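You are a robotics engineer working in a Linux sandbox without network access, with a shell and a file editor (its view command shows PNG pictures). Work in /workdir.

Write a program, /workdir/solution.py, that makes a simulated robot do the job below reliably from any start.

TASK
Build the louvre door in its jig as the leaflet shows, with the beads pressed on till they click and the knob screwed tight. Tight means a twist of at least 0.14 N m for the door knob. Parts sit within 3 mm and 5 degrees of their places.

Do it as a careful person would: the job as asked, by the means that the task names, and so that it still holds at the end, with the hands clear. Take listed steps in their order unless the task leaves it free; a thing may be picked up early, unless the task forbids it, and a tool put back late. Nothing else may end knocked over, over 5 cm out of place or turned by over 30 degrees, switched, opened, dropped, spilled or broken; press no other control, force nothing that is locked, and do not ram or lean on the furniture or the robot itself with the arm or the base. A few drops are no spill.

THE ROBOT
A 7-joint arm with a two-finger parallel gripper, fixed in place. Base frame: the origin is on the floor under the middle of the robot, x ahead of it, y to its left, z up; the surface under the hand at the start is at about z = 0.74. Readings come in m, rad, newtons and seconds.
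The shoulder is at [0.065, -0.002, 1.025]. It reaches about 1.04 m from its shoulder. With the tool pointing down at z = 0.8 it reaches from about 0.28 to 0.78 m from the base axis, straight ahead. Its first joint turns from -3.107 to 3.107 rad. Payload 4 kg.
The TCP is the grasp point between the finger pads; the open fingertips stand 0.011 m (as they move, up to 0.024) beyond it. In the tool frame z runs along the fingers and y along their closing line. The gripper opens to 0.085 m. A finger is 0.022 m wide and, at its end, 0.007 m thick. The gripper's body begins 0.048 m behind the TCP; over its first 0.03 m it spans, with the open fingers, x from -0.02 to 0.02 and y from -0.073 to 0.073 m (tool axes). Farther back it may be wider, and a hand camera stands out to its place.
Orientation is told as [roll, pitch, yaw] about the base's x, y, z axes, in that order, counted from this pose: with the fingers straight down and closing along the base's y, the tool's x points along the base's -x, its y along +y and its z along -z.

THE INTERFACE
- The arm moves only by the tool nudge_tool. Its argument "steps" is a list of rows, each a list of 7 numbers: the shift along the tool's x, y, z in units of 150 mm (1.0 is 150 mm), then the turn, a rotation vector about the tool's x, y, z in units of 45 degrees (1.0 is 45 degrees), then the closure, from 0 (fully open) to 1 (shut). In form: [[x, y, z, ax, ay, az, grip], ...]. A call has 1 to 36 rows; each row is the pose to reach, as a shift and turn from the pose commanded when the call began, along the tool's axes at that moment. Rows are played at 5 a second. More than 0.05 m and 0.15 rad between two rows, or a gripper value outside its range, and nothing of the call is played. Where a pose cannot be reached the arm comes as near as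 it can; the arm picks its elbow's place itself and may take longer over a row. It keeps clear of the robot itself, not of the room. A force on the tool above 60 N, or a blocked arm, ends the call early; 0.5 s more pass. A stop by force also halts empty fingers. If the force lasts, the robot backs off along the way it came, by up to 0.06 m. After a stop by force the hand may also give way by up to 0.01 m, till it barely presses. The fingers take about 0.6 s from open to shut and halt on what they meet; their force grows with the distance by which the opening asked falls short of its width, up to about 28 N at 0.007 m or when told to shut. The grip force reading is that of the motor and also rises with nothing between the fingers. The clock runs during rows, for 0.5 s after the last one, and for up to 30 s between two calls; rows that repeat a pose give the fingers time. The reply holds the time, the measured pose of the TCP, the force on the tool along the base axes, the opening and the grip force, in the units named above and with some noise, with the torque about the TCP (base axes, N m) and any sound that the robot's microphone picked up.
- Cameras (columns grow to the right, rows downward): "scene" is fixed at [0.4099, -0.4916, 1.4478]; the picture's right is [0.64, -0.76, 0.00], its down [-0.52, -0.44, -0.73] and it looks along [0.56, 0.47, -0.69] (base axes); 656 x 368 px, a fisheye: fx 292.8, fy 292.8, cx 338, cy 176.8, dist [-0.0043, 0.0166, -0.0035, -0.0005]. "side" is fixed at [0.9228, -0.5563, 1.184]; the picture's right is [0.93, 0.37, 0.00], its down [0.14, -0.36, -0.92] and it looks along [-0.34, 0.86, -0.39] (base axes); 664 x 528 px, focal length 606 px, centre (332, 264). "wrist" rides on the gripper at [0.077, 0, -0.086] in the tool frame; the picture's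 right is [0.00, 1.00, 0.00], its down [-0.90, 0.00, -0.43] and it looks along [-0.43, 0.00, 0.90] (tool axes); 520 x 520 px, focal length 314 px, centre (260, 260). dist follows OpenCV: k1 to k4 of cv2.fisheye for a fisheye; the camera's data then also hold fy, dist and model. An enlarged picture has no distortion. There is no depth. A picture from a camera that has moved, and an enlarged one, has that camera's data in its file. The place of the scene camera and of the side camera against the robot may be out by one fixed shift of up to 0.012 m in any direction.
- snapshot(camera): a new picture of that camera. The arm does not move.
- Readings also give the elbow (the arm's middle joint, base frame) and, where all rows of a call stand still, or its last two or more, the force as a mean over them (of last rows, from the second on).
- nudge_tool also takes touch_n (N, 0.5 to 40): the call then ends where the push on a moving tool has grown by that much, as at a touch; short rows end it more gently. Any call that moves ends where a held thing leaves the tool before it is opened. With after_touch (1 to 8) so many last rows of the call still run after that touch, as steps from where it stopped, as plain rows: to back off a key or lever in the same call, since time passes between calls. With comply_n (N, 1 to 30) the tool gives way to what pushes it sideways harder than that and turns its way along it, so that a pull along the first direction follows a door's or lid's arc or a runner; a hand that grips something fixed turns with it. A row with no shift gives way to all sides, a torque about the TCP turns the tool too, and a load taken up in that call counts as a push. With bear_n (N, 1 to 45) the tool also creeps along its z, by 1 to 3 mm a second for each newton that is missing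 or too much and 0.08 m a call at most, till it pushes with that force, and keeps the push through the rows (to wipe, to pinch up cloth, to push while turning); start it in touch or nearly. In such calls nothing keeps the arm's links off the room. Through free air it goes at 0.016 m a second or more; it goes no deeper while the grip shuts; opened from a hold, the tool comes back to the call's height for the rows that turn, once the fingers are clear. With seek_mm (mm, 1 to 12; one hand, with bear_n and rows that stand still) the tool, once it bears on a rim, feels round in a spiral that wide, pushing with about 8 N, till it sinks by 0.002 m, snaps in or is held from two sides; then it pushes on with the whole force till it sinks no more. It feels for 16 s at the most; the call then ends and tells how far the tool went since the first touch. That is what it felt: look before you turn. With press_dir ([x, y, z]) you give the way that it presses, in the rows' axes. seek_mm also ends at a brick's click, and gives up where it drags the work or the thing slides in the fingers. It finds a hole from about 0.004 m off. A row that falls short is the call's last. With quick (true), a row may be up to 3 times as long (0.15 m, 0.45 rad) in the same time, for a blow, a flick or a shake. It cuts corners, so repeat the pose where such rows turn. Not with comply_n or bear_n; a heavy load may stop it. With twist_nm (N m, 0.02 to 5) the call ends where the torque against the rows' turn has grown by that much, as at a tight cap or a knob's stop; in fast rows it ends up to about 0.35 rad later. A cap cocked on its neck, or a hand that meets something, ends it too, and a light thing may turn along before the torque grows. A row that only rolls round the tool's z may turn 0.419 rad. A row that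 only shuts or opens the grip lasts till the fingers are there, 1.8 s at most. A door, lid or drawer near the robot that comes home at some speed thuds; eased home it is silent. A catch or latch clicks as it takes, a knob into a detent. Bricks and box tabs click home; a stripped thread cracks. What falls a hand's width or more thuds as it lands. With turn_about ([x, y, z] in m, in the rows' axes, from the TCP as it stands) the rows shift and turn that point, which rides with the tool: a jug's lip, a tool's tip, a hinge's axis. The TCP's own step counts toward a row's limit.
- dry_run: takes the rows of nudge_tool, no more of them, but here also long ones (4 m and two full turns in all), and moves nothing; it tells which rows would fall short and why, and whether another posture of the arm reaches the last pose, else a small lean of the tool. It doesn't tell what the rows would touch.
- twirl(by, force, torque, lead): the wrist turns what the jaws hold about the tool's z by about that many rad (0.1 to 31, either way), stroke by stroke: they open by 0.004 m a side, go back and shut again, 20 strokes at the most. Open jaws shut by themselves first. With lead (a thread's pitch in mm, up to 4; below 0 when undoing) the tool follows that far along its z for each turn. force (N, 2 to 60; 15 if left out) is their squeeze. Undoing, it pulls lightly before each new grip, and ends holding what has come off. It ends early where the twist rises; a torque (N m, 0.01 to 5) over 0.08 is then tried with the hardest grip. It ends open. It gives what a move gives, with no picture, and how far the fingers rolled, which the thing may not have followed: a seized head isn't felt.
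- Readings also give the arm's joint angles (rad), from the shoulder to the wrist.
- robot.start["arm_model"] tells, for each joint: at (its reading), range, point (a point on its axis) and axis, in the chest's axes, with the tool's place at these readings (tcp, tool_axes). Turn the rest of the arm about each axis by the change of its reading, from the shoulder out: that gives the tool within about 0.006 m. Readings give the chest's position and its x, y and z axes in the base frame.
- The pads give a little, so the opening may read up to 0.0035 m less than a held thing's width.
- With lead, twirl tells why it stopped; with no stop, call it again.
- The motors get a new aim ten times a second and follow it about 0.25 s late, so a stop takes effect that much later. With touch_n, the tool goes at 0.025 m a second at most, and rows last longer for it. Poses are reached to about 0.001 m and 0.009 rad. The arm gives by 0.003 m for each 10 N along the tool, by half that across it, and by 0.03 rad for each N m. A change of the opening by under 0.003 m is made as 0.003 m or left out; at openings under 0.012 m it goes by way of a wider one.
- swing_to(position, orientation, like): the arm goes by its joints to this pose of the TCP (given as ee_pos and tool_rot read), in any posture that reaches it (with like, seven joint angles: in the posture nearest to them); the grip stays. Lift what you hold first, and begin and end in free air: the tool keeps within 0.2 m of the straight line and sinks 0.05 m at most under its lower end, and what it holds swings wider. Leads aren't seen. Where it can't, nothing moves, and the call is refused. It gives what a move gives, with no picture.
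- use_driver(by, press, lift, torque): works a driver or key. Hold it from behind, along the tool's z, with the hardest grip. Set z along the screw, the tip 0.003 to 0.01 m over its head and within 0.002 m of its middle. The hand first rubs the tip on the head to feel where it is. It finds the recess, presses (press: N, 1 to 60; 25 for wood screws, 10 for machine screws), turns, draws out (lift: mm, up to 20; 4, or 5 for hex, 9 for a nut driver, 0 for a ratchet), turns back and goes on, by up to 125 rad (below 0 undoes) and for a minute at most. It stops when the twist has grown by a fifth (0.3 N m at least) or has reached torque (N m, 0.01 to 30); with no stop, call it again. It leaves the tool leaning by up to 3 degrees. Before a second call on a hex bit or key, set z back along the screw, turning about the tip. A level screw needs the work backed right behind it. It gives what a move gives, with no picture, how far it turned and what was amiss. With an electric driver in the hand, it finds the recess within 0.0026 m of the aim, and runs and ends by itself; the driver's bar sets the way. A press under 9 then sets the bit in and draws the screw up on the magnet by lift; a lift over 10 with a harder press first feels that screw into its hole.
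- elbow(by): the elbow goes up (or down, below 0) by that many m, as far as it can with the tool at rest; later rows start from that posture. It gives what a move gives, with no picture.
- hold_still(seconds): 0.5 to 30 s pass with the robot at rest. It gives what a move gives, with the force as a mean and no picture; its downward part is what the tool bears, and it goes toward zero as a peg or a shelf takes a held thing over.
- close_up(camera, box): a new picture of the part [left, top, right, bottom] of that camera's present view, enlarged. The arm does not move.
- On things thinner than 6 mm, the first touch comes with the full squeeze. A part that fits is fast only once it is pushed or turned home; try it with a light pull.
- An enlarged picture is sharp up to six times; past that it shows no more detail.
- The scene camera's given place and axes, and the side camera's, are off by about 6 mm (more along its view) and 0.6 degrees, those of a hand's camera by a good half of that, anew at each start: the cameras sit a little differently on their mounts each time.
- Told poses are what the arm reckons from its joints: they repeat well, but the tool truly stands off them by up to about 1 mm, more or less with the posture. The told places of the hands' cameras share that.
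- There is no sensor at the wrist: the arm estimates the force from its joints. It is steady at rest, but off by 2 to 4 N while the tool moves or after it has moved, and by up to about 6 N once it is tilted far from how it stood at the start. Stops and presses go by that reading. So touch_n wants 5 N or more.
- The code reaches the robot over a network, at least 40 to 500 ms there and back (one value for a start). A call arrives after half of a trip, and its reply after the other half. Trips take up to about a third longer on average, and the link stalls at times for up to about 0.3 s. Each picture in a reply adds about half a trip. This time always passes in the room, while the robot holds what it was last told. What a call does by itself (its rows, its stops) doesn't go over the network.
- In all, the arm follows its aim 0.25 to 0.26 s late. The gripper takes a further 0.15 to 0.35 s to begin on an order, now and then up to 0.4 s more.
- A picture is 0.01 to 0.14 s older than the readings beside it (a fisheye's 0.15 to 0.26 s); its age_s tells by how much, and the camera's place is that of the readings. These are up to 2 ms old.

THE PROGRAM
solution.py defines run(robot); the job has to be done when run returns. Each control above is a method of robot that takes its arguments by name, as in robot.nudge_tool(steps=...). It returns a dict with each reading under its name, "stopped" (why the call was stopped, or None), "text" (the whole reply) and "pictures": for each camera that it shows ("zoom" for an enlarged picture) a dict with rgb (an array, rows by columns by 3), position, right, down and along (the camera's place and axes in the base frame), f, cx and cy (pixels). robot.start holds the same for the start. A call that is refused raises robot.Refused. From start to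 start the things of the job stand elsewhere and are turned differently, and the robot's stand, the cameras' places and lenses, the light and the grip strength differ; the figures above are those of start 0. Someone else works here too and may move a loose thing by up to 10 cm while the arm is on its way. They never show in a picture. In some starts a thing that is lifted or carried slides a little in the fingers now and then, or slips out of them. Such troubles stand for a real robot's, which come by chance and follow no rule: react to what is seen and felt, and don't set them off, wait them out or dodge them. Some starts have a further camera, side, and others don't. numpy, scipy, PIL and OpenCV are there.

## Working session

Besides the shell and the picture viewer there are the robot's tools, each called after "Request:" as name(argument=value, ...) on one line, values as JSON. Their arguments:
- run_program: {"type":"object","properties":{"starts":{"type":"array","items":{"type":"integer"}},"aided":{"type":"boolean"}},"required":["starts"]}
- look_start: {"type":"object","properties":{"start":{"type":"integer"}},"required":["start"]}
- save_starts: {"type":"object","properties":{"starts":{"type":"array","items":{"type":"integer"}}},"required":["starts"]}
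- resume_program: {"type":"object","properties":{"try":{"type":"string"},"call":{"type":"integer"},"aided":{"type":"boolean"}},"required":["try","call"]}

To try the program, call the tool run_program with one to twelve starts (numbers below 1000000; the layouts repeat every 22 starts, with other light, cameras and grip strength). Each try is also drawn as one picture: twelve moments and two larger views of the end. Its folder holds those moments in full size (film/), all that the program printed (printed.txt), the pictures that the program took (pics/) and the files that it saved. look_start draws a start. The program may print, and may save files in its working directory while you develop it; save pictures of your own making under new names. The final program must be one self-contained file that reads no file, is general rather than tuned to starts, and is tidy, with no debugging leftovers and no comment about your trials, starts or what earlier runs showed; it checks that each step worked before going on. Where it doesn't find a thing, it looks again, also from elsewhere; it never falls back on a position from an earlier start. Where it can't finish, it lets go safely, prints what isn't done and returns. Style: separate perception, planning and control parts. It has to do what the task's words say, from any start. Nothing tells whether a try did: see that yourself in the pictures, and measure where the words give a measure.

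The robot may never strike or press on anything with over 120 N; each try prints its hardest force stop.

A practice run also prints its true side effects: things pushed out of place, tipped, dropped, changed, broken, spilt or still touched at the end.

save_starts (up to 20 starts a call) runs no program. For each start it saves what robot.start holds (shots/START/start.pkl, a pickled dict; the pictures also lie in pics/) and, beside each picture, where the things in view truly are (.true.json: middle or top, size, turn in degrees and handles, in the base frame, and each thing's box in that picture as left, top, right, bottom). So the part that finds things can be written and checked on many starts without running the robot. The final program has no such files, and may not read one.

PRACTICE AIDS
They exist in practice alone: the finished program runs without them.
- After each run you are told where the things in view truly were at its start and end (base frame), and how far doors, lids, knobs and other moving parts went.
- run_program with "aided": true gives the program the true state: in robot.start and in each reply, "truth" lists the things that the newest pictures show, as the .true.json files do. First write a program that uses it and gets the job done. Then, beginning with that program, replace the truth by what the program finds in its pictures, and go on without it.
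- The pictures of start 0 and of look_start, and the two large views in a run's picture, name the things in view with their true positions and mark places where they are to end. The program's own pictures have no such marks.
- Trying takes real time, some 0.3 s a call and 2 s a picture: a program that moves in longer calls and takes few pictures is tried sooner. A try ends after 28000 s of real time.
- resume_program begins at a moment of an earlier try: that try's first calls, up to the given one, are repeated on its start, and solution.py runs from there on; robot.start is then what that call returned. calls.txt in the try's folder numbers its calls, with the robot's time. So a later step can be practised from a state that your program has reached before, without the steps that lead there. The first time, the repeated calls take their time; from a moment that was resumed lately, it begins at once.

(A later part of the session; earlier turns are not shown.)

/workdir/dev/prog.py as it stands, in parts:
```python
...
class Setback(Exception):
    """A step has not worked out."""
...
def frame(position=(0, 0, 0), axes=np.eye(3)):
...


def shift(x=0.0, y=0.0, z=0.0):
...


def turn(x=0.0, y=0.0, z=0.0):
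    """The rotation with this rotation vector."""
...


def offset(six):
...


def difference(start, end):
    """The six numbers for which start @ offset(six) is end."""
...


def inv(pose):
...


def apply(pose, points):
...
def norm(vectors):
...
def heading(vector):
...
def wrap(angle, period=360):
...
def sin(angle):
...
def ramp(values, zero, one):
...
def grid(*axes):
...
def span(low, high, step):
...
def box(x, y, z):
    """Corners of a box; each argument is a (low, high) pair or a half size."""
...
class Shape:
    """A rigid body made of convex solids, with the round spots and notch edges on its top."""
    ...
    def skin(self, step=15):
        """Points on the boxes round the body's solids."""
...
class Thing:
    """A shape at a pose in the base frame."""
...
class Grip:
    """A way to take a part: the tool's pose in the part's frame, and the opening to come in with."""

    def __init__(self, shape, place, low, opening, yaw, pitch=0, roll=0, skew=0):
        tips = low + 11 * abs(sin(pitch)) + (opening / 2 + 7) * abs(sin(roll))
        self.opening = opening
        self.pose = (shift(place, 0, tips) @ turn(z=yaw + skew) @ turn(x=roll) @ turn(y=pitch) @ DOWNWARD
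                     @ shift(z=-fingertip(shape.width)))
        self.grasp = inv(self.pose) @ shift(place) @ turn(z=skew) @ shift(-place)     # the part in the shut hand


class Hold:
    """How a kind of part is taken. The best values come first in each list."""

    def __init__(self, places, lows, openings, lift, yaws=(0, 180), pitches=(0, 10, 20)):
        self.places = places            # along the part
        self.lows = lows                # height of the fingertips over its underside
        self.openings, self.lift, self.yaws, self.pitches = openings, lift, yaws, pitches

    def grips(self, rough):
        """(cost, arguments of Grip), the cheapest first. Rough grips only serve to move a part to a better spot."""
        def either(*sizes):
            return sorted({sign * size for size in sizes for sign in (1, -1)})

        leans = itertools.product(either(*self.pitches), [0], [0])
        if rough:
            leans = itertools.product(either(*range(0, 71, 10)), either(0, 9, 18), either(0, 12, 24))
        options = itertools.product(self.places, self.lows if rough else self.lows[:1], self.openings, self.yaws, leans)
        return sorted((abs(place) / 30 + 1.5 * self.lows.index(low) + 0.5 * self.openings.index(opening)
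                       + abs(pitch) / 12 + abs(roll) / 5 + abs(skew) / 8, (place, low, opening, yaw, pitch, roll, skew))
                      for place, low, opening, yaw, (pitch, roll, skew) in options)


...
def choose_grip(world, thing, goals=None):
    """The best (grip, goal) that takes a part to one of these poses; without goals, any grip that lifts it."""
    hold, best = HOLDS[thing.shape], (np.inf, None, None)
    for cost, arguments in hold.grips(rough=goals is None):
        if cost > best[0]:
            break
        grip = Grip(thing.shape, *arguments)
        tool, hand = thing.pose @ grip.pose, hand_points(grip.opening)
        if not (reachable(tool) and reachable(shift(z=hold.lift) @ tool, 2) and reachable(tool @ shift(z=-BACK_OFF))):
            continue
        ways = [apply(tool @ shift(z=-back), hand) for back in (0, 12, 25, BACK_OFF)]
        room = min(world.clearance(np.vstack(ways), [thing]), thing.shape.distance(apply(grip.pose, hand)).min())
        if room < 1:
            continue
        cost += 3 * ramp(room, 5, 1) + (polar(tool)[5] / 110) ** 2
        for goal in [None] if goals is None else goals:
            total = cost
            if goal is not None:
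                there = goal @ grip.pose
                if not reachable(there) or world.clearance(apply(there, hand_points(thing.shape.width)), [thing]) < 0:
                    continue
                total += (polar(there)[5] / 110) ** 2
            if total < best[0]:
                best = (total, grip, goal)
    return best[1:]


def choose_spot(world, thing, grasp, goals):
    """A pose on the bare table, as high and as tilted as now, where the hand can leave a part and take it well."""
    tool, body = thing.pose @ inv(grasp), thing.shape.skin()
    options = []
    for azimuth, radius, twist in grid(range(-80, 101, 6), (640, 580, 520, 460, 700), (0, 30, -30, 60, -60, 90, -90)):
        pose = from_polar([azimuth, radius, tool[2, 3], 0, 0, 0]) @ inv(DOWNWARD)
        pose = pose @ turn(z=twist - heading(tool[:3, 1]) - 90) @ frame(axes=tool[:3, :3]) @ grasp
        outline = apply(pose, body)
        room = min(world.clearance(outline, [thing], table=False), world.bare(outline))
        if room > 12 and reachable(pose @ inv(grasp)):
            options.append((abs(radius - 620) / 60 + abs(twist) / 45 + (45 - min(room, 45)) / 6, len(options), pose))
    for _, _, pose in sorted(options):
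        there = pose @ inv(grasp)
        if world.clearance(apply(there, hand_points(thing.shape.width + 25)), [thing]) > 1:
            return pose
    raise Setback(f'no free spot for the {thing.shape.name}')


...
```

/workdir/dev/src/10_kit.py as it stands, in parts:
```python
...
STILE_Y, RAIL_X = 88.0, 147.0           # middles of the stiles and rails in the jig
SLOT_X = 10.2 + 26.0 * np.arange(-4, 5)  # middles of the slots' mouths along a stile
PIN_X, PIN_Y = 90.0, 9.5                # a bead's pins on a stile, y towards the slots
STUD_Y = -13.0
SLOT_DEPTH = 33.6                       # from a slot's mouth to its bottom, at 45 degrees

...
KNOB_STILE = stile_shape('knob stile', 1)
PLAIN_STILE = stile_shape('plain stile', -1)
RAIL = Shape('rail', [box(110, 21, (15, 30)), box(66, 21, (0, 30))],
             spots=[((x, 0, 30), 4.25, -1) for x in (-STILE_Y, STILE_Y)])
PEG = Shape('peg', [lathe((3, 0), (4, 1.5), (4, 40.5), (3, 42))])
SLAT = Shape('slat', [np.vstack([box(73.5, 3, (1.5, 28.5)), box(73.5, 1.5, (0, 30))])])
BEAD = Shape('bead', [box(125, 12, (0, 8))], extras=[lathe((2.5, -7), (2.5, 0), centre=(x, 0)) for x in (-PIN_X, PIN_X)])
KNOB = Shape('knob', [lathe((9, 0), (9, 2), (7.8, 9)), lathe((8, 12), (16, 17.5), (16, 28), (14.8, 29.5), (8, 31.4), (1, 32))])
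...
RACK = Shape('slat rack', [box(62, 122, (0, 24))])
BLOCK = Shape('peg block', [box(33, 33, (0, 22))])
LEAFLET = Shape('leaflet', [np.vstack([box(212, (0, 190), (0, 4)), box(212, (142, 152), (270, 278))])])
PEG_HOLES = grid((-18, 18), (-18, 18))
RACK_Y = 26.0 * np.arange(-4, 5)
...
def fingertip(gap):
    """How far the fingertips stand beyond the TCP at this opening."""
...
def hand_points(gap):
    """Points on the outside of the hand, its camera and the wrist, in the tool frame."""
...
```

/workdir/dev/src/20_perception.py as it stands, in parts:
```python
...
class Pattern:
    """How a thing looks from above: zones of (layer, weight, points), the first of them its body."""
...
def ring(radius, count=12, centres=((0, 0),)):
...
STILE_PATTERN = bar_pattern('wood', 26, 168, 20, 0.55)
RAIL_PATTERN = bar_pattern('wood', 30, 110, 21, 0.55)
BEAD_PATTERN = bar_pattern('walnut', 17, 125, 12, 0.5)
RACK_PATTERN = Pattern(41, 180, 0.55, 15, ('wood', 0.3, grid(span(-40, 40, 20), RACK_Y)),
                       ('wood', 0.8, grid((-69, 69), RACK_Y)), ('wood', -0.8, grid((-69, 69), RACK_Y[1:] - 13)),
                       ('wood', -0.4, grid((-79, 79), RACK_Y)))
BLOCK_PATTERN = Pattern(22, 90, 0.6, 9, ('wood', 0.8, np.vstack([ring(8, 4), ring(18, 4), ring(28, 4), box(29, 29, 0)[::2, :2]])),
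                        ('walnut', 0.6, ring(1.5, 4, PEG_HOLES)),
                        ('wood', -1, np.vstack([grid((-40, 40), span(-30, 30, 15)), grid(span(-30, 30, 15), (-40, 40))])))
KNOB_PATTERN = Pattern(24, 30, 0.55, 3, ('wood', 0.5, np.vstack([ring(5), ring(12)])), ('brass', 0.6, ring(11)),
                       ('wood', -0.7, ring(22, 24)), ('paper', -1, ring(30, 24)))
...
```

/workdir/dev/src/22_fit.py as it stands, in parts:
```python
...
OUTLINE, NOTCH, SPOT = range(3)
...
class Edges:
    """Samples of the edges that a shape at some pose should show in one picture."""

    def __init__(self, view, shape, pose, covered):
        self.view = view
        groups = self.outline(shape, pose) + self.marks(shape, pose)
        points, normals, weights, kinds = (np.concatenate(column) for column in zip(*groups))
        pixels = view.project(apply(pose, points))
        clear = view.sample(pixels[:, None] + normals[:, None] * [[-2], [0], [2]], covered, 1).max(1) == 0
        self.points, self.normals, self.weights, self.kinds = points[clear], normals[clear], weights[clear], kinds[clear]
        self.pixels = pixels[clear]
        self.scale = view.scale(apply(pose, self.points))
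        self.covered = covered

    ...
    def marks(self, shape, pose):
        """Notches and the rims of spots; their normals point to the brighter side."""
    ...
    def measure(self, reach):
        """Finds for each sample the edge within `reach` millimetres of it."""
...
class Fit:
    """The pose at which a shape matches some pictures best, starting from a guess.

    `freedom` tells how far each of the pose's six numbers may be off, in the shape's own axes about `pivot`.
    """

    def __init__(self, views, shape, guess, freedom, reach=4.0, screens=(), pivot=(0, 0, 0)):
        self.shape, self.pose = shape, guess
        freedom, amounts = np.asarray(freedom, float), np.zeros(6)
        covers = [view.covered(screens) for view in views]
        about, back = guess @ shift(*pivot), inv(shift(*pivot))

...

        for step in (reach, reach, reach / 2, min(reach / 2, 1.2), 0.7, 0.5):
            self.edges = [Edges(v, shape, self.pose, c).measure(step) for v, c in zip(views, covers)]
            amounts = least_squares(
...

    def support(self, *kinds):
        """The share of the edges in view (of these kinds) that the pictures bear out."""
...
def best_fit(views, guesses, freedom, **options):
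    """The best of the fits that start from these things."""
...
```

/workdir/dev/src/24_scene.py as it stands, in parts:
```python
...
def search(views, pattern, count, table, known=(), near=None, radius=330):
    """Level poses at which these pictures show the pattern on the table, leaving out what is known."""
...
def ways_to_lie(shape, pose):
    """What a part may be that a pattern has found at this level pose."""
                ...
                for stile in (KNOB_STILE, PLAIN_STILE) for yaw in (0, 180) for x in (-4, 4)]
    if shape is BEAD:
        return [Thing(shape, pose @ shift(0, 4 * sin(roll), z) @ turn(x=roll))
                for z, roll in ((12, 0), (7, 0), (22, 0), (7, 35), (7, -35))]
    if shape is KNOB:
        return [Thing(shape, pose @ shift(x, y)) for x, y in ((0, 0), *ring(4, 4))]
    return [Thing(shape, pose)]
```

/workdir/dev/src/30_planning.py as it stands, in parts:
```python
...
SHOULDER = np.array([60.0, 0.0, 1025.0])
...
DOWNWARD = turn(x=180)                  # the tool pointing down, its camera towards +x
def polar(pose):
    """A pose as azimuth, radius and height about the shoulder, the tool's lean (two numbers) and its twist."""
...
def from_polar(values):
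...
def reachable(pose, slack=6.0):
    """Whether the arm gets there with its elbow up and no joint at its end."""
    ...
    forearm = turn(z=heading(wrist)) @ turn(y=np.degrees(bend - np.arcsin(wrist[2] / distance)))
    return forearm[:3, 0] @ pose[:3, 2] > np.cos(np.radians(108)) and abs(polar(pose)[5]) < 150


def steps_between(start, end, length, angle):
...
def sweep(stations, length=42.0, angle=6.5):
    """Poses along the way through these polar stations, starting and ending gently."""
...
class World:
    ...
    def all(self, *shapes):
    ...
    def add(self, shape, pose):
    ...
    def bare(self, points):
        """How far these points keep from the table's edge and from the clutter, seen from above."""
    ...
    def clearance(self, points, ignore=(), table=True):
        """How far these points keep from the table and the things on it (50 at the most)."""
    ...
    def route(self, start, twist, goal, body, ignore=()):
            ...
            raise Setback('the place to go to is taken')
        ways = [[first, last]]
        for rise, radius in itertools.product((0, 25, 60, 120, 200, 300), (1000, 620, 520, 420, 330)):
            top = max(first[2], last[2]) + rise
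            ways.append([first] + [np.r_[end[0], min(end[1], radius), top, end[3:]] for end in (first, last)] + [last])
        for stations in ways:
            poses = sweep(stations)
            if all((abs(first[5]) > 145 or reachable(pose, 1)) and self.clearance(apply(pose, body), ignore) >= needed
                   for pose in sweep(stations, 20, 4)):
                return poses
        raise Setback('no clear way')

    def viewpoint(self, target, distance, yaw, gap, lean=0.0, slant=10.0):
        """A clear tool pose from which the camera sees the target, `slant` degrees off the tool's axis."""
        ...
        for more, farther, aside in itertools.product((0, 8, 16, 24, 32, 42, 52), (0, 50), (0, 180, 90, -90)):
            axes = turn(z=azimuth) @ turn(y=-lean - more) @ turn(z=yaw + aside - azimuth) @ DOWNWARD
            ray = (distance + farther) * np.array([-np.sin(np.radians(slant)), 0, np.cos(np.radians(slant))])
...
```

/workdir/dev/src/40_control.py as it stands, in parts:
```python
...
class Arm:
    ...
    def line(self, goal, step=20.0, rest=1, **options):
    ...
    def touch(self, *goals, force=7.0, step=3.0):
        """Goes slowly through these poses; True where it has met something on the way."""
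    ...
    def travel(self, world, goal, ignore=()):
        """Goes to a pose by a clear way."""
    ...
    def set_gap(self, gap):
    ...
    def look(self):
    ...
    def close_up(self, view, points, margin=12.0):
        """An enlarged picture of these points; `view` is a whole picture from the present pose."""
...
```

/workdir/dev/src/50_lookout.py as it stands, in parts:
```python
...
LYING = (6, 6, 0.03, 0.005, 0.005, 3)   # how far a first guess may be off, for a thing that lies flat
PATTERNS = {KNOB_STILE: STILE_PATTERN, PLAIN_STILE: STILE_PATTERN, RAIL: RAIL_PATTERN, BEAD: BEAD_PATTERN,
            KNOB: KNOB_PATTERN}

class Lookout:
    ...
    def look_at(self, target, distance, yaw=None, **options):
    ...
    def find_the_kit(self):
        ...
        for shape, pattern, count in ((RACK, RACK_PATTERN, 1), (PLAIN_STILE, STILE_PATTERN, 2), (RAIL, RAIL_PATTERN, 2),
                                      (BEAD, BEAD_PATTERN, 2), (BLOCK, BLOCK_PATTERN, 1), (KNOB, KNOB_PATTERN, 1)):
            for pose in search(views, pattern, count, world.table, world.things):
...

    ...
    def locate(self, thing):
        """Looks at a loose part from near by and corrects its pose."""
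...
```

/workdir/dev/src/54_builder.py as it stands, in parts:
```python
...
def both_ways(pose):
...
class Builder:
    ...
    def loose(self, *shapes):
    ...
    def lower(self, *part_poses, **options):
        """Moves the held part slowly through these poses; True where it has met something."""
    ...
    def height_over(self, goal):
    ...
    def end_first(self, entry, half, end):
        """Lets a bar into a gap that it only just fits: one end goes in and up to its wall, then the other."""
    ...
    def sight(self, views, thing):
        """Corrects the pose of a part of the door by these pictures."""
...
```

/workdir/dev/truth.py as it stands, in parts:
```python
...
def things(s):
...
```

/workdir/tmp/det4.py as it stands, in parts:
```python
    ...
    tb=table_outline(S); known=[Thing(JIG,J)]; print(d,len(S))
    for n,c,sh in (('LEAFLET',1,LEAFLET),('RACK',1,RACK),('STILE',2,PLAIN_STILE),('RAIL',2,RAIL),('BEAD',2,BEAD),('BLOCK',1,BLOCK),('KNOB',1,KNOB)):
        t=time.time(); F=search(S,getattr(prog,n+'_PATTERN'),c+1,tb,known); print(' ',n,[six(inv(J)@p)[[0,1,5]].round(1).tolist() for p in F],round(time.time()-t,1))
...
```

```bash
cd /workdir && cat > dev/sub.py <<'E'
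def sub(p,a,b):
    p='/workdir/dev/src/'+p; s=open(p).read(); assert s.count(a)==1,(p,s.count(a),a); open(p,'w').write(s.replace(a,b))
def between(p,a,b,new):
    p='/workdir/dev/src/'+p; s=open(p).read(); i=s.index(a); j=s.index(b,i) if b else len(s); open(p,'w').write(s[:i]+new+s[j:])
E
python3 - <<'E'
import sys; sys.path.insert(0,'dev')
from sub import *
sub('10_kit.py',"BLOCK = Shape('peg block', [box(33, 33, (0, 22))])","""BLOCK = Shape('peg block', [box(32, 32, (0, 18))])
REST = Shape('bead rest', [box(65, 41, (0, 5)), box((55, 65), 41, (0, 12)), box((-65, -55), 41, (0, 12))])""")
between('20_perception.py',"BLOCK_PATTERN","KNOB_PATTERN","""BLOCK_PATTERN = Pattern(18, 90, 0.6, 9, ('wood', 0.6, np.vstack([ring(8, 4), ring(18, 4), ring(28, 4), box(28, 28, 0)[::2, :2]])),
                        ('wood', 0.4, np.vstack([grid((-29, 29), (-6, 6)), grid((-6, 6), (-29, 29))])),
                        ('wood', -1, np.vstack([grid((-36, 36), span(-28, 28, 14)), grid(span(-28, 28, 14), (-36, 36))])))
REST_PATTERN = Pattern(10, 180, 0.4, 15, ('wood', 0.5, grid((-60, 60), span(-36, 36, 8))),
                       ('table', -0.8, grid(span(-60, 60, 20), span(-37, 37, 18))),
                       ('table', 0.4, grid((-71, 71), span(-36, 36, 8))), ('table', 0.4, grid(span(-60, 60, 20), (-47, 47))))
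""")
# fit: hidden lower part
sub('22_fit.py',"    def __init__(self, view, shape, pose, covered):","    def __init__(self, view, shape, pose, covered, above=-np.inf):")
sub('22_fit.py',"covered, 1).max(1) == 0\n","covered, 1).max(1) == 0\n        clear &= points[:, 2] > above\n")
sub('22_fit.py',"""about `pivot`.
    \"\"\"""","""about `pivot`.
    `screens` are things that hide it, and only what is `above` a height of the shape is taken to show.
    \"\"\"""")
sub('22_fit.py',"pivot=(0, 0, 0)):","pivot=(0, 0, 0), above=-np.inf):")
sub('22_fit.py',"Edges(v, shape, self.pose, c).measure(step)","Edges(v, shape, self.pose, c, above).measure(step)")
between('24_scene.py',"    if shape is BEAD:",None,"""    if shape is BEAD:
        return [Thing(shape, pose @ shift(0, 4 * sin(roll), z) @ turn(x=roll))
                for z, roll in ((12, 0), (7, 0), (7, BEAD_ROLL), (7, -BEAD_ROLL))]
    if shape in (KNOB, BLOCK):
        return [Thing(shape, pose @ shift(x, y)) for x, y in ((0, 0), *ring(4, 4))]
    return [Thing(shape, pose)]
""")
sub('10_kit.py',"SLOT_DEPTH = 33.6 ","BEAD_ROLL = 36.0                        # how a bead leans that lies on its pins and on one edge\nSLOT_DEPTH = 33.6 ")
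sub('30_planning.py',"np.cos(np.radians(108))","np.cos(np.radians(114 - slack / 3))")
between('30_planning.py',"        ways = [[first, last]]","        for stations in ways:","""        ways = [[first, last]]
        for lean, rise, radius in itertools.product((1, 0.5, 0), (0, 25, 60, 120, 200, 300), (1000, 620, 520, 420, 330)):
            top = max(first[2], last[2]) + rise
            turning = [np.r_[end[0], min(end[1], radius), top, lean * end[3:5], end[5]] for end in (first, last)]
            ways.append([first, *turning, last])
""")
sub('30_planning.py',"""            poses = sweep(stations)
            if all((abs(first[5]) > 145 or reachable(pose, 1)) and self.clearance(apply(pose, body), ignore) >= needed
                   for pose in sweep(stations, 20, 4)):
                return poses
""","""            if all((abs(first[5]) > 145 or reachable(pose, 1)) and self.clearance(apply(pose, body), ignore) >= needed
                   for pose in sweep(stations, 20, 4)):
                return sweep(stations)
""")
sub('30_planning.py',"lean=0.0, slant=10.0):","lean=0.0, slant=10.0, tilt=0.0):")
sub('30_planning.py',"turn(z=yaw + aside - azimuth) @ DOWNWARD","turn(z=yaw + aside - azimuth) @ turn(y=tilt) @ DOWNWARD")
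E
cat > dev/src/32_grips.py <<'E'
# ---- grips ---------------------------------------------------------------------------

def upright(thing):
    return thing.pose[2, 2] > 0.97


def stance(thing):
    """The frame in which a part is gripped (level under its middle, x along it) and its width in that frame."""
    if upright(thing):
        return thing.pose, thing.shape.width
    level = shift(*thing.position) @ turn(z=heading(thing.pose[:3, 2 if thing.shape in (PEG, KNOB) else 0]))
    corners = apply(inv(level) @ thing.pose, np.vstack(thing.shape.solids))
    low, high = corners.min(0), corners.max(0)
    return level @ shift(*(low + high)[:2] / 2, low[2]), high[1] - low[1]


class Grip:
    """A way to take a part: the tool's pose in the part's frame, and the opening to come in with."""

    def __init__(self, attitude, width, place, low, play, yaw, pitch, roll, skew):
        self.width, self.opening = width, width + play
        tips = low + 11 * abs(sin(pitch)) + (self.opening / 2 + 7) * abs(sin(roll))
        tool = (shift(place, 0, tips) @ turn(z=yaw + skew) @ turn(x=roll) @ turn(y=pitch) @ DOWNWARD
                @ shift(z=-fingertip(width)))
        self.pose = inv(attitude) @ tool
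        self.grasp = inv(tool) @ shift(place) @ turn(z=skew) @ shift(-place) @ attitude     # the part in the shut hand


class Hold:
    """How a kind of part is taken. The best values come first in each list."""

    def __init__(self, places, lows, plays, lift, yaws=(0, 180), pitches=(0, 10, 20)):
        self.places = places            # along the part
        self.lows = lows                # height of the fingertips over its underside
        self.plays = plays              # by how much the fingers open wider than the part
        self.lift, self.yaws, self.pitches = lift, yaws, pitches

    def grips(self, rough):
        """(cost, arguments of Grip), the cheapest first. Rough grips only serve to move a part to a better spot."""
        def either(*sizes):
            return sorted({sign * size for size in sizes for sign in (1, -1)})

        leans = itertools.product(either(*self.pitches), [0], [0])
        if rough:
            leans = itertools.product(either(*range(0, 71, 10)), either(0, 9, 18), either(0, 12, 24))
        options = itertools.product(self.places, self.lows if rough else self.lows[:1], self.plays, self.yaws, leans)
        return sorted((abs(place) / 30 + 1.5 * self.lows.index(low) + 0.5 * self.plays.index(play)
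                       + abs(pitch) / 12 + abs(roll) / 5 + abs(skew) / 8, (place, low, play, yaw, pitch, roll, skew))
                      for place, low, play, yaw, (pitch, roll, skew) in options)


ALL_ROUND = tuple(range(0, 360, 45))
STILE_HOLD = Hold((0, -20, 20, -40, 40, -65, 65), (14, 6, 24), (20, 12, 5, 30), 45)
HOLDS = {KNOB_STILE: STILE_HOLD, PLAIN_STILE: STILE_HOLD,
         RAIL: Hold((0, -25, 25, -50, 50, -70, 70), (14, 6), (20, 10, 32), 45),
         PEG: Hold((0,), (30,), (14, 8), 35, ALL_ROUND),
         SLAT: Hold((0, -15, 15), (21,), (9, 7), 40),
         BEAD: Hold((-28, 28, -50, 50, -75, 75, -100, 100), (1.5, -3), (16, 9, 28), 30),
         KNOB: Hold((0,), (15,), (20, 10), 30, ALL_ROUND, [0])}
BACK_OFF = 50.0                         # how far from a grip the hand stops for a last look
LEAD = 45.0                             # from how far a part is brought to its goal, at the most


def choose_grip(world, thing, goals=None):
    """The best (grip, goal) that takes a part to one of these poses; without goals, any grip that lifts it."""
    hold, best = HOLDS[thing.shape], (np.inf, None, None)
    level, width = stance(thing)
    for cost, arguments in hold.grips(rough=goals is None):
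        if cost > best[0]:
            break
        grip = Grip(inv(level) @ thing.pose, width, *arguments)
        tool, hand = thing.pose @ grip.pose, hand_points(grip.opening)
        if not (reachable(tool) and reachable(shift(z=hold.lift) @ tool, 2) and reachable(tool @ shift(z=-BACK_OFF))):
            continue
        ways = [apply(tool @ shift(z=-back), hand) for back in (0, 12, 25, BACK_OFF)]
        room = min(world.clearance(np.vstack(ways), [thing]), thing.shape.distance(apply(grip.pose, hand)).min())
        if room < 0.6:
            continue
        cost += 3 * ramp(room, 5, 1) + (polar(tool)[5] / 110) ** 2
        for goal in [None] if goals is None else goals:
            total = cost
            if goal is not None:
                there, over = goal @ grip.pose, goal @ shift(z=LEAD) @ grip.pose
                if not (reachable(there) and reachable(over)) or world.clearance(apply(there, hand_points(width)), [thing]) < 0:
                    continue
                total += (polar(there)[5] / 110) ** 2
            if total < best[0]:
                best = (total, grip, goal)
    return best[1:]


def table_spots(world, thing, grasp):
    """Poses on the bare table for a part, as high and as tilted as it is now; the handiest first."""
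    tool, body = thing.pose @ inv(grasp), thing.shape.skin()
    options = []
    for azimuth, radius, twist in grid(range(-80, 101, 6), (640, 580, 520, 460, 700), (0, 30, -30, 60, -60, 90, -90)):
        pose = from_polar([azimuth, radius, tool[2, 3], 0, 0, 0]) @ inv(DOWNWARD)
        pose = pose @ turn(z=twist - heading(tool[:3, 1]) - 90) @ frame(axes=tool[:3, :3]) @ grasp
        outline = apply(pose, body)
        room = min(world.clearance(outline, [thing], table=False), world.bare(outline))
        if room > 12:
            options.append((abs(radius - 620) / 60 + abs(twist) / 45 + (45 - min(room, 45)) / 6, len(options), pose))
    return [pose for _, _, pose in sorted(options)]


def rest_spots(world, thing):
    """Poses on the bead rest for a bead that leans as it does now."""
    attitude = inv(stance(thing)[0]) @ thing.pose
    poses = [rest.pose @ shift(0, y, 12.2) @ turn(z=yaw) @ attitude
             for rest in world.all(REST) for y in (0, 24, -24) for yaw in (0, 180)]
    body = BEAD.skin()
    return [pose for pose in poses if world.clearance(apply(pose, body), [thing, *world.all(REST)], table=False) > 8]


def choose_spot(world, thing, grip):
    """Where the hand can leave a part so as to take it anew in a better way."""
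    for pose in rest_spots(world, thing) if thing.shape is BEAD else table_spots(world, thing, grip.grasp):
        there = pose @ inv(grip.grasp)
        if (reachable(there) and reachable(shift(z=25) @ there) and reachable(there @ shift(z=-BACK_OFF))
                and world.clearance(apply(there, hand_points(grip.width + 18)), [thing]) > 0.5):
            return pose
    raise Setback(f'no free spot for the {thing.shape.name}')
E
python3 - <<'E'
import sys; sys.path.insert(0,'/workdir/dev')
from sub import *
between('40_control.py',"        for _ in range(3):\n            if steps_between(self.aim, self.pose, 1.1","    def set_gap","""        self.arrive(goal)

    def arrive(self, goal):
        \"\"\"In free air, makes good what the tool's pose differs from the one thought to be commanded.\"\"\"
        for _ in range(3):
            if steps_between(self.aim, self.pose, 1.1, 0.6) < 1:
                self.aim = self.aim @ offset(difference(self.aim, self.pose) / 4)
                return
            self.aim = self.pose
            if norm(self.force) > 15 or not self.line(goal, 5, rest=2):
                break
        if steps_between(self.aim, self.pose, 3, 1.5) > 1 or steps_between(self.aim, goal, 1, 1) > 1:
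            raise Setback('the arm has not got there')

    def withdraw(self, goal):
        \"\"\"Goes straight out of a contact, to a pose in free air.\"\"\"
        self.line(goal, 12, rest=2)
        self.arrive(goal)

""")
between('50_lookout.py',"PATTERNS = ","class Lookout","""PATTERNS = {KNOB_STILE: STILE_PATTERN, PLAIN_STILE: STILE_PATTERN, RAIL: RAIL_PATTERN, BEAD: BEAD_PATTERN,
            KNOB: KNOB_PATTERN, RACK: RACK_PATTERN, BLOCK: BLOCK_PATTERN, REST: REST_PATTERN}


""")
between('50_lookout.py',"        for shape, pattern, count in","        for y in RACK_Y","""        for shape, count in ((RACK, 1), (PLAIN_STILE, 2), (RAIL, 2), (BEAD, 2), (BLOCK, 1), (REST, 1), (KNOB, 1)):
            for pose in search(views, PATTERNS[shape], count, world.table, world.things):
                world.add(shape, pose @ shift(z=12 if shape is BEAD else 0))
""")
between('50_lookout.py',"    def locate(self, thing):",None,'''    def locate(self, thing):
        """Looks at a loose part or a holder from near by and corrects its pose."""
        world = self.world
        others = [other for other in world.things if other is not thing and not (thing.shape is BLOCK and other.shape is PEG)]
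        size = max(thing.shape.high[0], 80)
        for distance, aside in ((2.4 * size, 0), (400, 0), (2.4 * size, 60), (400, -60)):
            yaw = heading(thing.position - SHOULDER) + aside
            views = [self.look_at(thing.position, distance, yaw, slant=12)]
            found = search(views, PATTERNS[thing.shape], 2, world.table, others, near=thing.position, radius=300)
            if found:
                pose = min(found, key=lambda pose: norm(pose[:3, 3] - thing.position))
                freedom = LYING
                if thing.shape is BEAD:
                    across = yaw + wrap(heading(pose[:3, 0]) + 90 - yaw, 180)
                    views = [self.look_at(pose[:3, 3], 240, across, slant=slant, tilt=tilt)
                             for slant, tilt in ((22, 0), (-4, -18))]
                    freedom = (4, 4, 0.02, 0.05, 0.01, 2)
                fit = best_fit(views, ways_to_lie(thing.shape, pose), freedom, screens=world.all(LEAFLET))
                thing.pose = fit.pose
                if fit.support() > 0.55 and (not fit.shape.spots or fit.support(NOTCH, SPOT) > 0.6):
                    thing.shape = fit.shape
                    return
        raise Setback(f'the {thing.shape.name} is not to be seen')

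    def locate_pegs(self):
        """Takes a close look at the peg block, and sets the pegs in its holes."""
        block = self.world.all(BLOCK)[0]
        self.locate(block)
        for peg in self.world.all(PEG):
            holes = [block.pose @ shift(x, y, 6) for x, y in PEG_HOLES]
            peg.pose = min(holes, key=lambda hole: norm(hole[:3, 3] - peg.position))
''')
E
cat > dev/src/52_handler.py <<'E'
# ======================================================================================
# The job: taking, carrying and leaving parts
# ======================================================================================

IN_HAND = (3, 0.3, 2, 0.4, 3, 0.3)      # how far a part may sit off its planned place in the hand
EDGE_ON = (3, 0.3, 1, 0.1, 0.01, 0.3)   # the same for a slat, whose pitch the camera cannot see


class Handler:
    """Takes parts up, brings them somewhere and lets go of them."""

    def __init__(self, arm, world, lookout):
        self.arm, self.world, self.lookout = arm, world, lookout
        self.taken = None

    @property
    def part_pose(self):
        return self.arm.pose @ self.arm.held.pose

    def tool_for(self, part_pose):
        return part_pose @ inv(self.arm.held.pose)

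    def fetch(self, thing, goals):
        """Takes a part so that it can be set at one of these poses, and returns that one."""
        for _ in range(3):
            grip, goal = choose_grip(self.world, thing, goals) if upright(thing) else (None, None)
            if grip:
                self.take(thing, grip)
                return goal
            grip, _ = choose_grip(self.world, thing)
            if not grip or thing.shape in (SLAT, PEG):
                break
            spot = choose_spot(self.world, thing, grip)
            self.take(thing, grip)
            self.leave(spot, grip.width)
            self.lookout.locate(thing)
        raise Setback(f'no way to take the {thing.shape.name}')

    def last_look(self, thing):
        """Checks from just over a part that it still lies as it did, and corrects its pose."""
        views, freedom, above = [self.arm.look()], (3, 3, 0.2, 0.05, 0.05, 1.5), -np.inf
        if thing.shape in (PEG, KNOB):
            views.append(self.arm.close_up(views[0], apply(thing.pose, np.vstack(thing.shape.solids))))
            freedom = (2, 2, 0.05, 0.05, 0.05, 0.001)
        if thing.shape is PEG:
            freedom, above = (1, 1, 0.05, 1.5, 1.5, 0.001), 15
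        fit = Fit(views, thing.shape, thing.pose, freedom, reach=3, screens=self.world.all(LEAFLET), above=above)
        if fit.support() < 0.45:
            raise Setback(f'the {thing.shape.name} is no longer where it was')
        thing.pose = fit.pose

    def take(self, thing, grip):
        arm, shape = self.arm, thing.shape
        arm.set_gap(grip.opening)
        arm.travel(self.world, thing.pose @ grip.pose @ shift(z=-BACK_OFF))
        self.last_look(thing)
        tool = thing.pose @ grip.pose
        if arm.touch(tool @ shift(z=20 - BACK_OFF), tool, force=9, step=5):
            arm.withdraw(tool @ shift(z=-BACK_OFF))
            raise Setback(f'something is in the way at the {shape.name}')
        arm.set_gap(0)
        if not -4 < arm.gap - grip.width < 3:
            arm.set_gap(grip.opening)
            arm.withdraw(tool @ shift(z=-BACK_OFF))
            raise Setback(f'the fingers have missed the {shape.name}')
        self.world.things.remove(thing)
        self.taken = thing
        arm.held = Thing(shape, grip.grasp)
        arm.line(shift(z=HOLDS[shape].lift) @ arm.aim, 8)

    def hover(self, part_pose, *marks):
        """Brings the part to a pose and checks its place in the hand; returns pictures, with close-ups of the marks."""
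        arm = self.arm
        arm.travel(self.world, self.tool_for(part_pose))
        views = [arm.look()]
        views += [arm.close_up(views[0], points) for points in marks]
        pivot = inv(arm.held.pose)[:3, 3] - (0, 0, 12)
        freedom = EDGE_ON if arm.held.shape is SLAT else IN_HAND
        fit = Fit(views, arm.held.shape, views[0].hand @ arm.held.pose, freedom, reach=3, pivot=pivot)
        arm.held.pose = inv(views[0].hand) @ fit.pose
        return views

    def let_go(self, play=12, rise=BACK_OFF):
        arm, thing = self.arm, self.taken
        thing.pose, arm.held = self.part_pose, None
        self.world.things.append(thing)
        arm.set_gap(arm.gap + play)
        arm.withdraw(arm.aim @ shift(z=-rise))
        return thing

    def leave(self, spot, width):
        """Sets the part down."""
        self.arm.travel(self.world, self.tool_for(shift(z=25) @ spot))
        self.arm.touch(self.tool_for(shift(z=-35) @ spot), force=6)
        return self.let_go(18)

    def press(self, pose, over, force, beyond=25):
        """Presses with the shut fingertips along this tool pose's z, from `over` it; returns how far short they end."""
        arm, pose = self.arm, pose @ shift(z=-fingertip(0))
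        arm.set_gap(0)
        arm.touch(pose @ shift(z=-over), pose @ shift(z=beyond), force=force)
        short = -difference(pose, arm.pose)[2]
        arm.withdraw(pose @ shift(z=-25))
        return short
E
python3 - <<'E'
import sys; sys.path.insert(0,'/workdir/dev')
from sub import *
between('54_builder.py',"    def peg(self, x, y):",None,'''    def fingertips_at(self, point):
        return shift(*point) @ frame(axes=self.arm.aim[:3, :3])

    def peg(self, x, y):
        if len(self.loose(PEG)) == 4:
            self.lookout.locate_pegs()
        thing = min(self.loose(PEG), key=lambda thing: norm(thing.position - SHOULDER))
        rail = self.fitted['rail', x]
        place = self.jig @ shift(x * RAIL_X, y * STILE_Y)
        goal = self.handler.fetch(thing, [place @ turn(z=yaw) for yaw in ALL_ROUND])
        for dx, dy in ((0, 0), (0, 0), *ring(1.2, 6)):
            self.sight(self.handler.hover(goal @ shift(z=44), apply(goal, [(0, 0, 30), (0, 0, 55)])), rail)
            goal[:3, 3] = min(apply(rail.pose, [(-STILE_Y, 0, 0), (STILE_Y, 0, 0)]), key=lambda hole: norm(hole - place[:3, 3]))
            self.lower(goal @ shift(dx, dy, 38), goal @ shift(dx, dy, 3), force=12, step=2)
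            if self.height_over(goal) < 25:
                break
            self.arm.withdraw(self.handler.tool_for(goal @ shift(z=44)))
        else:
            raise Setback('the peg does not go in')
        thing = self.fitted['peg', x, y] = self.handler.let_go(rise=self.height_over(goal) + 20)
        thing.pose = goal
        if self.handler.press(self.fingertips_at(apply(goal, (0, 0, 42))), 25, 35) > 2:
            raise Setback('the peg does not go home')

    def slat(self, index):
        thing = min(self.loose(SLAT), key=lambda thing: norm(thing.position - self.jig[:3, 3]))
        slot = self.jig @ shift(SLOT_X[index], 0, 30) @ turn(y=45) @ turn(z=90)
        out = 14 if index < 8 else 26
        mouth = self.handler.fetch(thing, both_ways(slot @ shift(z=out - SLOT_DEPTH))) @ shift(z=SLOT_DEPTH - out)
        camera_side = np.sign(inv(self.arm.held.pose)[0, 0])
        self.handler.hover(mouth @ shift(-16 * camera_side, 0, 22))
        self.end_first(mouth @ shift(z=2), 73.5, 1)
        self.lower(mouth @ shift(z=out - SLOT_DEPTH), force=10)
        thing = self.fitted['slat', index] = self.handler.let_go(6)
        thing.pose = mouth @ shift(z=-SLOT_DEPTH)
        self.confirm(thing)
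        if self.push_slat(thing) > 2.5:
            raise Setback('the slat does not go home')

    def push_slat(self, thing):
        """Pushes a slat down its slots with the shut fingers; returns by how much it still stands out."""
        arm, top = self.arm, thing.pose @ shift(z=30)
        axes = frame(axes=Rotation.from_rotvec(-25 * self.jig[:3, 1], degrees=True).as_matrix() @ arm.aim[:3, :3])
        far, near, home = (shift(*apply(top, (0, 0, back)) + (0, 0, 1)) @ axes @ shift(z=-fingertip(0)) for back in (45, 28, 0.5))
        arm.set_gap(0)
        arm.line(far)
        arm.touch(near, home, force=10, step=5)
        short = (arm.pose[:3, 3] - home[:3, 3]) @ top[:3, 2]
        arm.withdraw(far)
        return short

    def confirm(self, thing):
        Fit([self.arm.look()], thing.shape, thing.pose, (1, 1, 0.3, 0.1, 0.1, 0.3), reach=2.5)

    def bead(self, name):
        stile, thing = self.fitted[name], min(self.loose(BEAD), key=lambda thing: norm(thing.position - SHOULDER))
        side = 1 if stile.shape is KNOB_STILE else -1
        self.lookout.locate(thing)
        seat = shift(0, side * PIN_Y, 30)
        goal = self.handler.fetch(thing, both_ways(stile.pose @ seat))
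        seat = inv(stile.pose) @ goal
        self.sight(self.handler.hover(shift(*-24 * side * stile.pose[:3, 1]) @ goal @ shift(z=32)), stile)
        goal = stile.pose @ seat
        self.arm.line(self.handler.tool_for(goal @ shift(z=30)))
        self.lower(goal @ shift(z=12), goal @ shift(z=-8), force=10, step=1.5)
        self.arm.look()
        if self.height_over(goal) > 5:
            self.arm.play([self.arm.aim], bear_n=12, seek_mm=3)
            self.arm.look()
        thing = self.fitted['bead', name] = self.handler.let_go()
        thing.pose = goal
        self.confirm(thing)
        for x in (-PIN_X, PIN_X):
            self.arm.set_gap(0)
            self.arm.line(self.fingertips_at(apply(goal, (x, 0, 36))) @ shift(z=-fingertip(0)))
            print('bead', self.handler.press(self.fingertips_at(apply(goal, (x, 0, 8))), 15, 40))
        self.confirm(thing)

    def knob(self):
        stile, thing = self.fitted['knob stile'], self.loose(KNOB)[0]
        self.lookout.locate(thing)
        goal = self.handler.fetch(thing, [stile.pose @ shift(0, STUD_Y, 30) @ turn(z=yaw) for yaw in ALL_ROUND])
        self.handler.hover(goal @ shift(z=35), apply(goal, [(0, 0, 0), (0, 0, 60)]))
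        self.lower(goal @ shift(z=20), goal @ shift(z=-5), force=7, step=2)
        for _ in range(3):
            self.arm.reply = self.arm.robot.twirl(by=31, force=25, torque=0.2, lead=1)
            print(self.arm.reply['text'][-200:], difference(goal, self.handler.part_pose))
            self.arm.look()
            if self.arm.reply['stopped']:
                break
        self.arm.aim = self.arm.pose
        self.handler.let_go(25)
''')
E
sed -i 's/self.leave(spot, grip.width)/self.leave(spot)/; s/def leave(self, spot, width)/def leave(self, spot)/' dev/src/52_handler.py
python3 dev/build.py log trace t1; sed -i "s/('BLOCK',1,BLOCK),/('BLOCK',1,BLOCK),('REST',1,REST),/" tmp/det4.py; python3 tmp/det4.py 018_start0 018_start1 009_start4 009_start7 009_start15 009_start18 | grep -E 'start|BLOCK|REST|KNOB'
```

```text
built 1486 lines
018_start0 9
  BLOCK [[-410.2, 118.1, 90.3]] 0.7
  REST [[345.2, 45.8, -179.8], [409.5, 46.6, -178.8]] 1.0
  KNOB [[-17.9, 208.6, 69.0]] 0.8
018_start1 12
  BLOCK [[-410.3, 121.2, 90.0]] 0.6
  REST [[345.7, 44.5, -179.9], [411.7, 46.5, -177.9]] 0.6
  KNOB [[260.6, 298.5, 90.0]] 0.5
009_start4 12
  BLOCK [[-410.7, 121.0, 90.0]] 0.4
  REST [[286.4, 45.6, 179.1], [406.4, 44.7, -179.9]] 0.6
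  KNOB [[-41.7, 209.3, 84.1]] 0.5
009_start7 12
  BLOCK [[-409.9, 120.9, 90.2]] 0.9
  REST [[345.3, 46.1, -179.9], [345.3, 95.6, 179.1]] 1.0
  KNOB [[-50.0, 206.5, 56.9]] 0.9
009_start15 12
  BLOCK [[-411.2, 119.5, 90.1]] 0.4
  REST [[348.9, 45.7, -179.8], [281.9, 45.6, -179.8]] 0.7
  KNOB [[-78.3, 176.0, 114.0]] 0.6
009_start18 12
  BLOCK [[-410.3, 120.3, 88.5]] 0.9
  REST [[344.3, 44.2, -177.8], [469.9, 222.5, 176.1]] 1.1
  KNOB [[80.4, 177.5, 86.8]] 1.0
```

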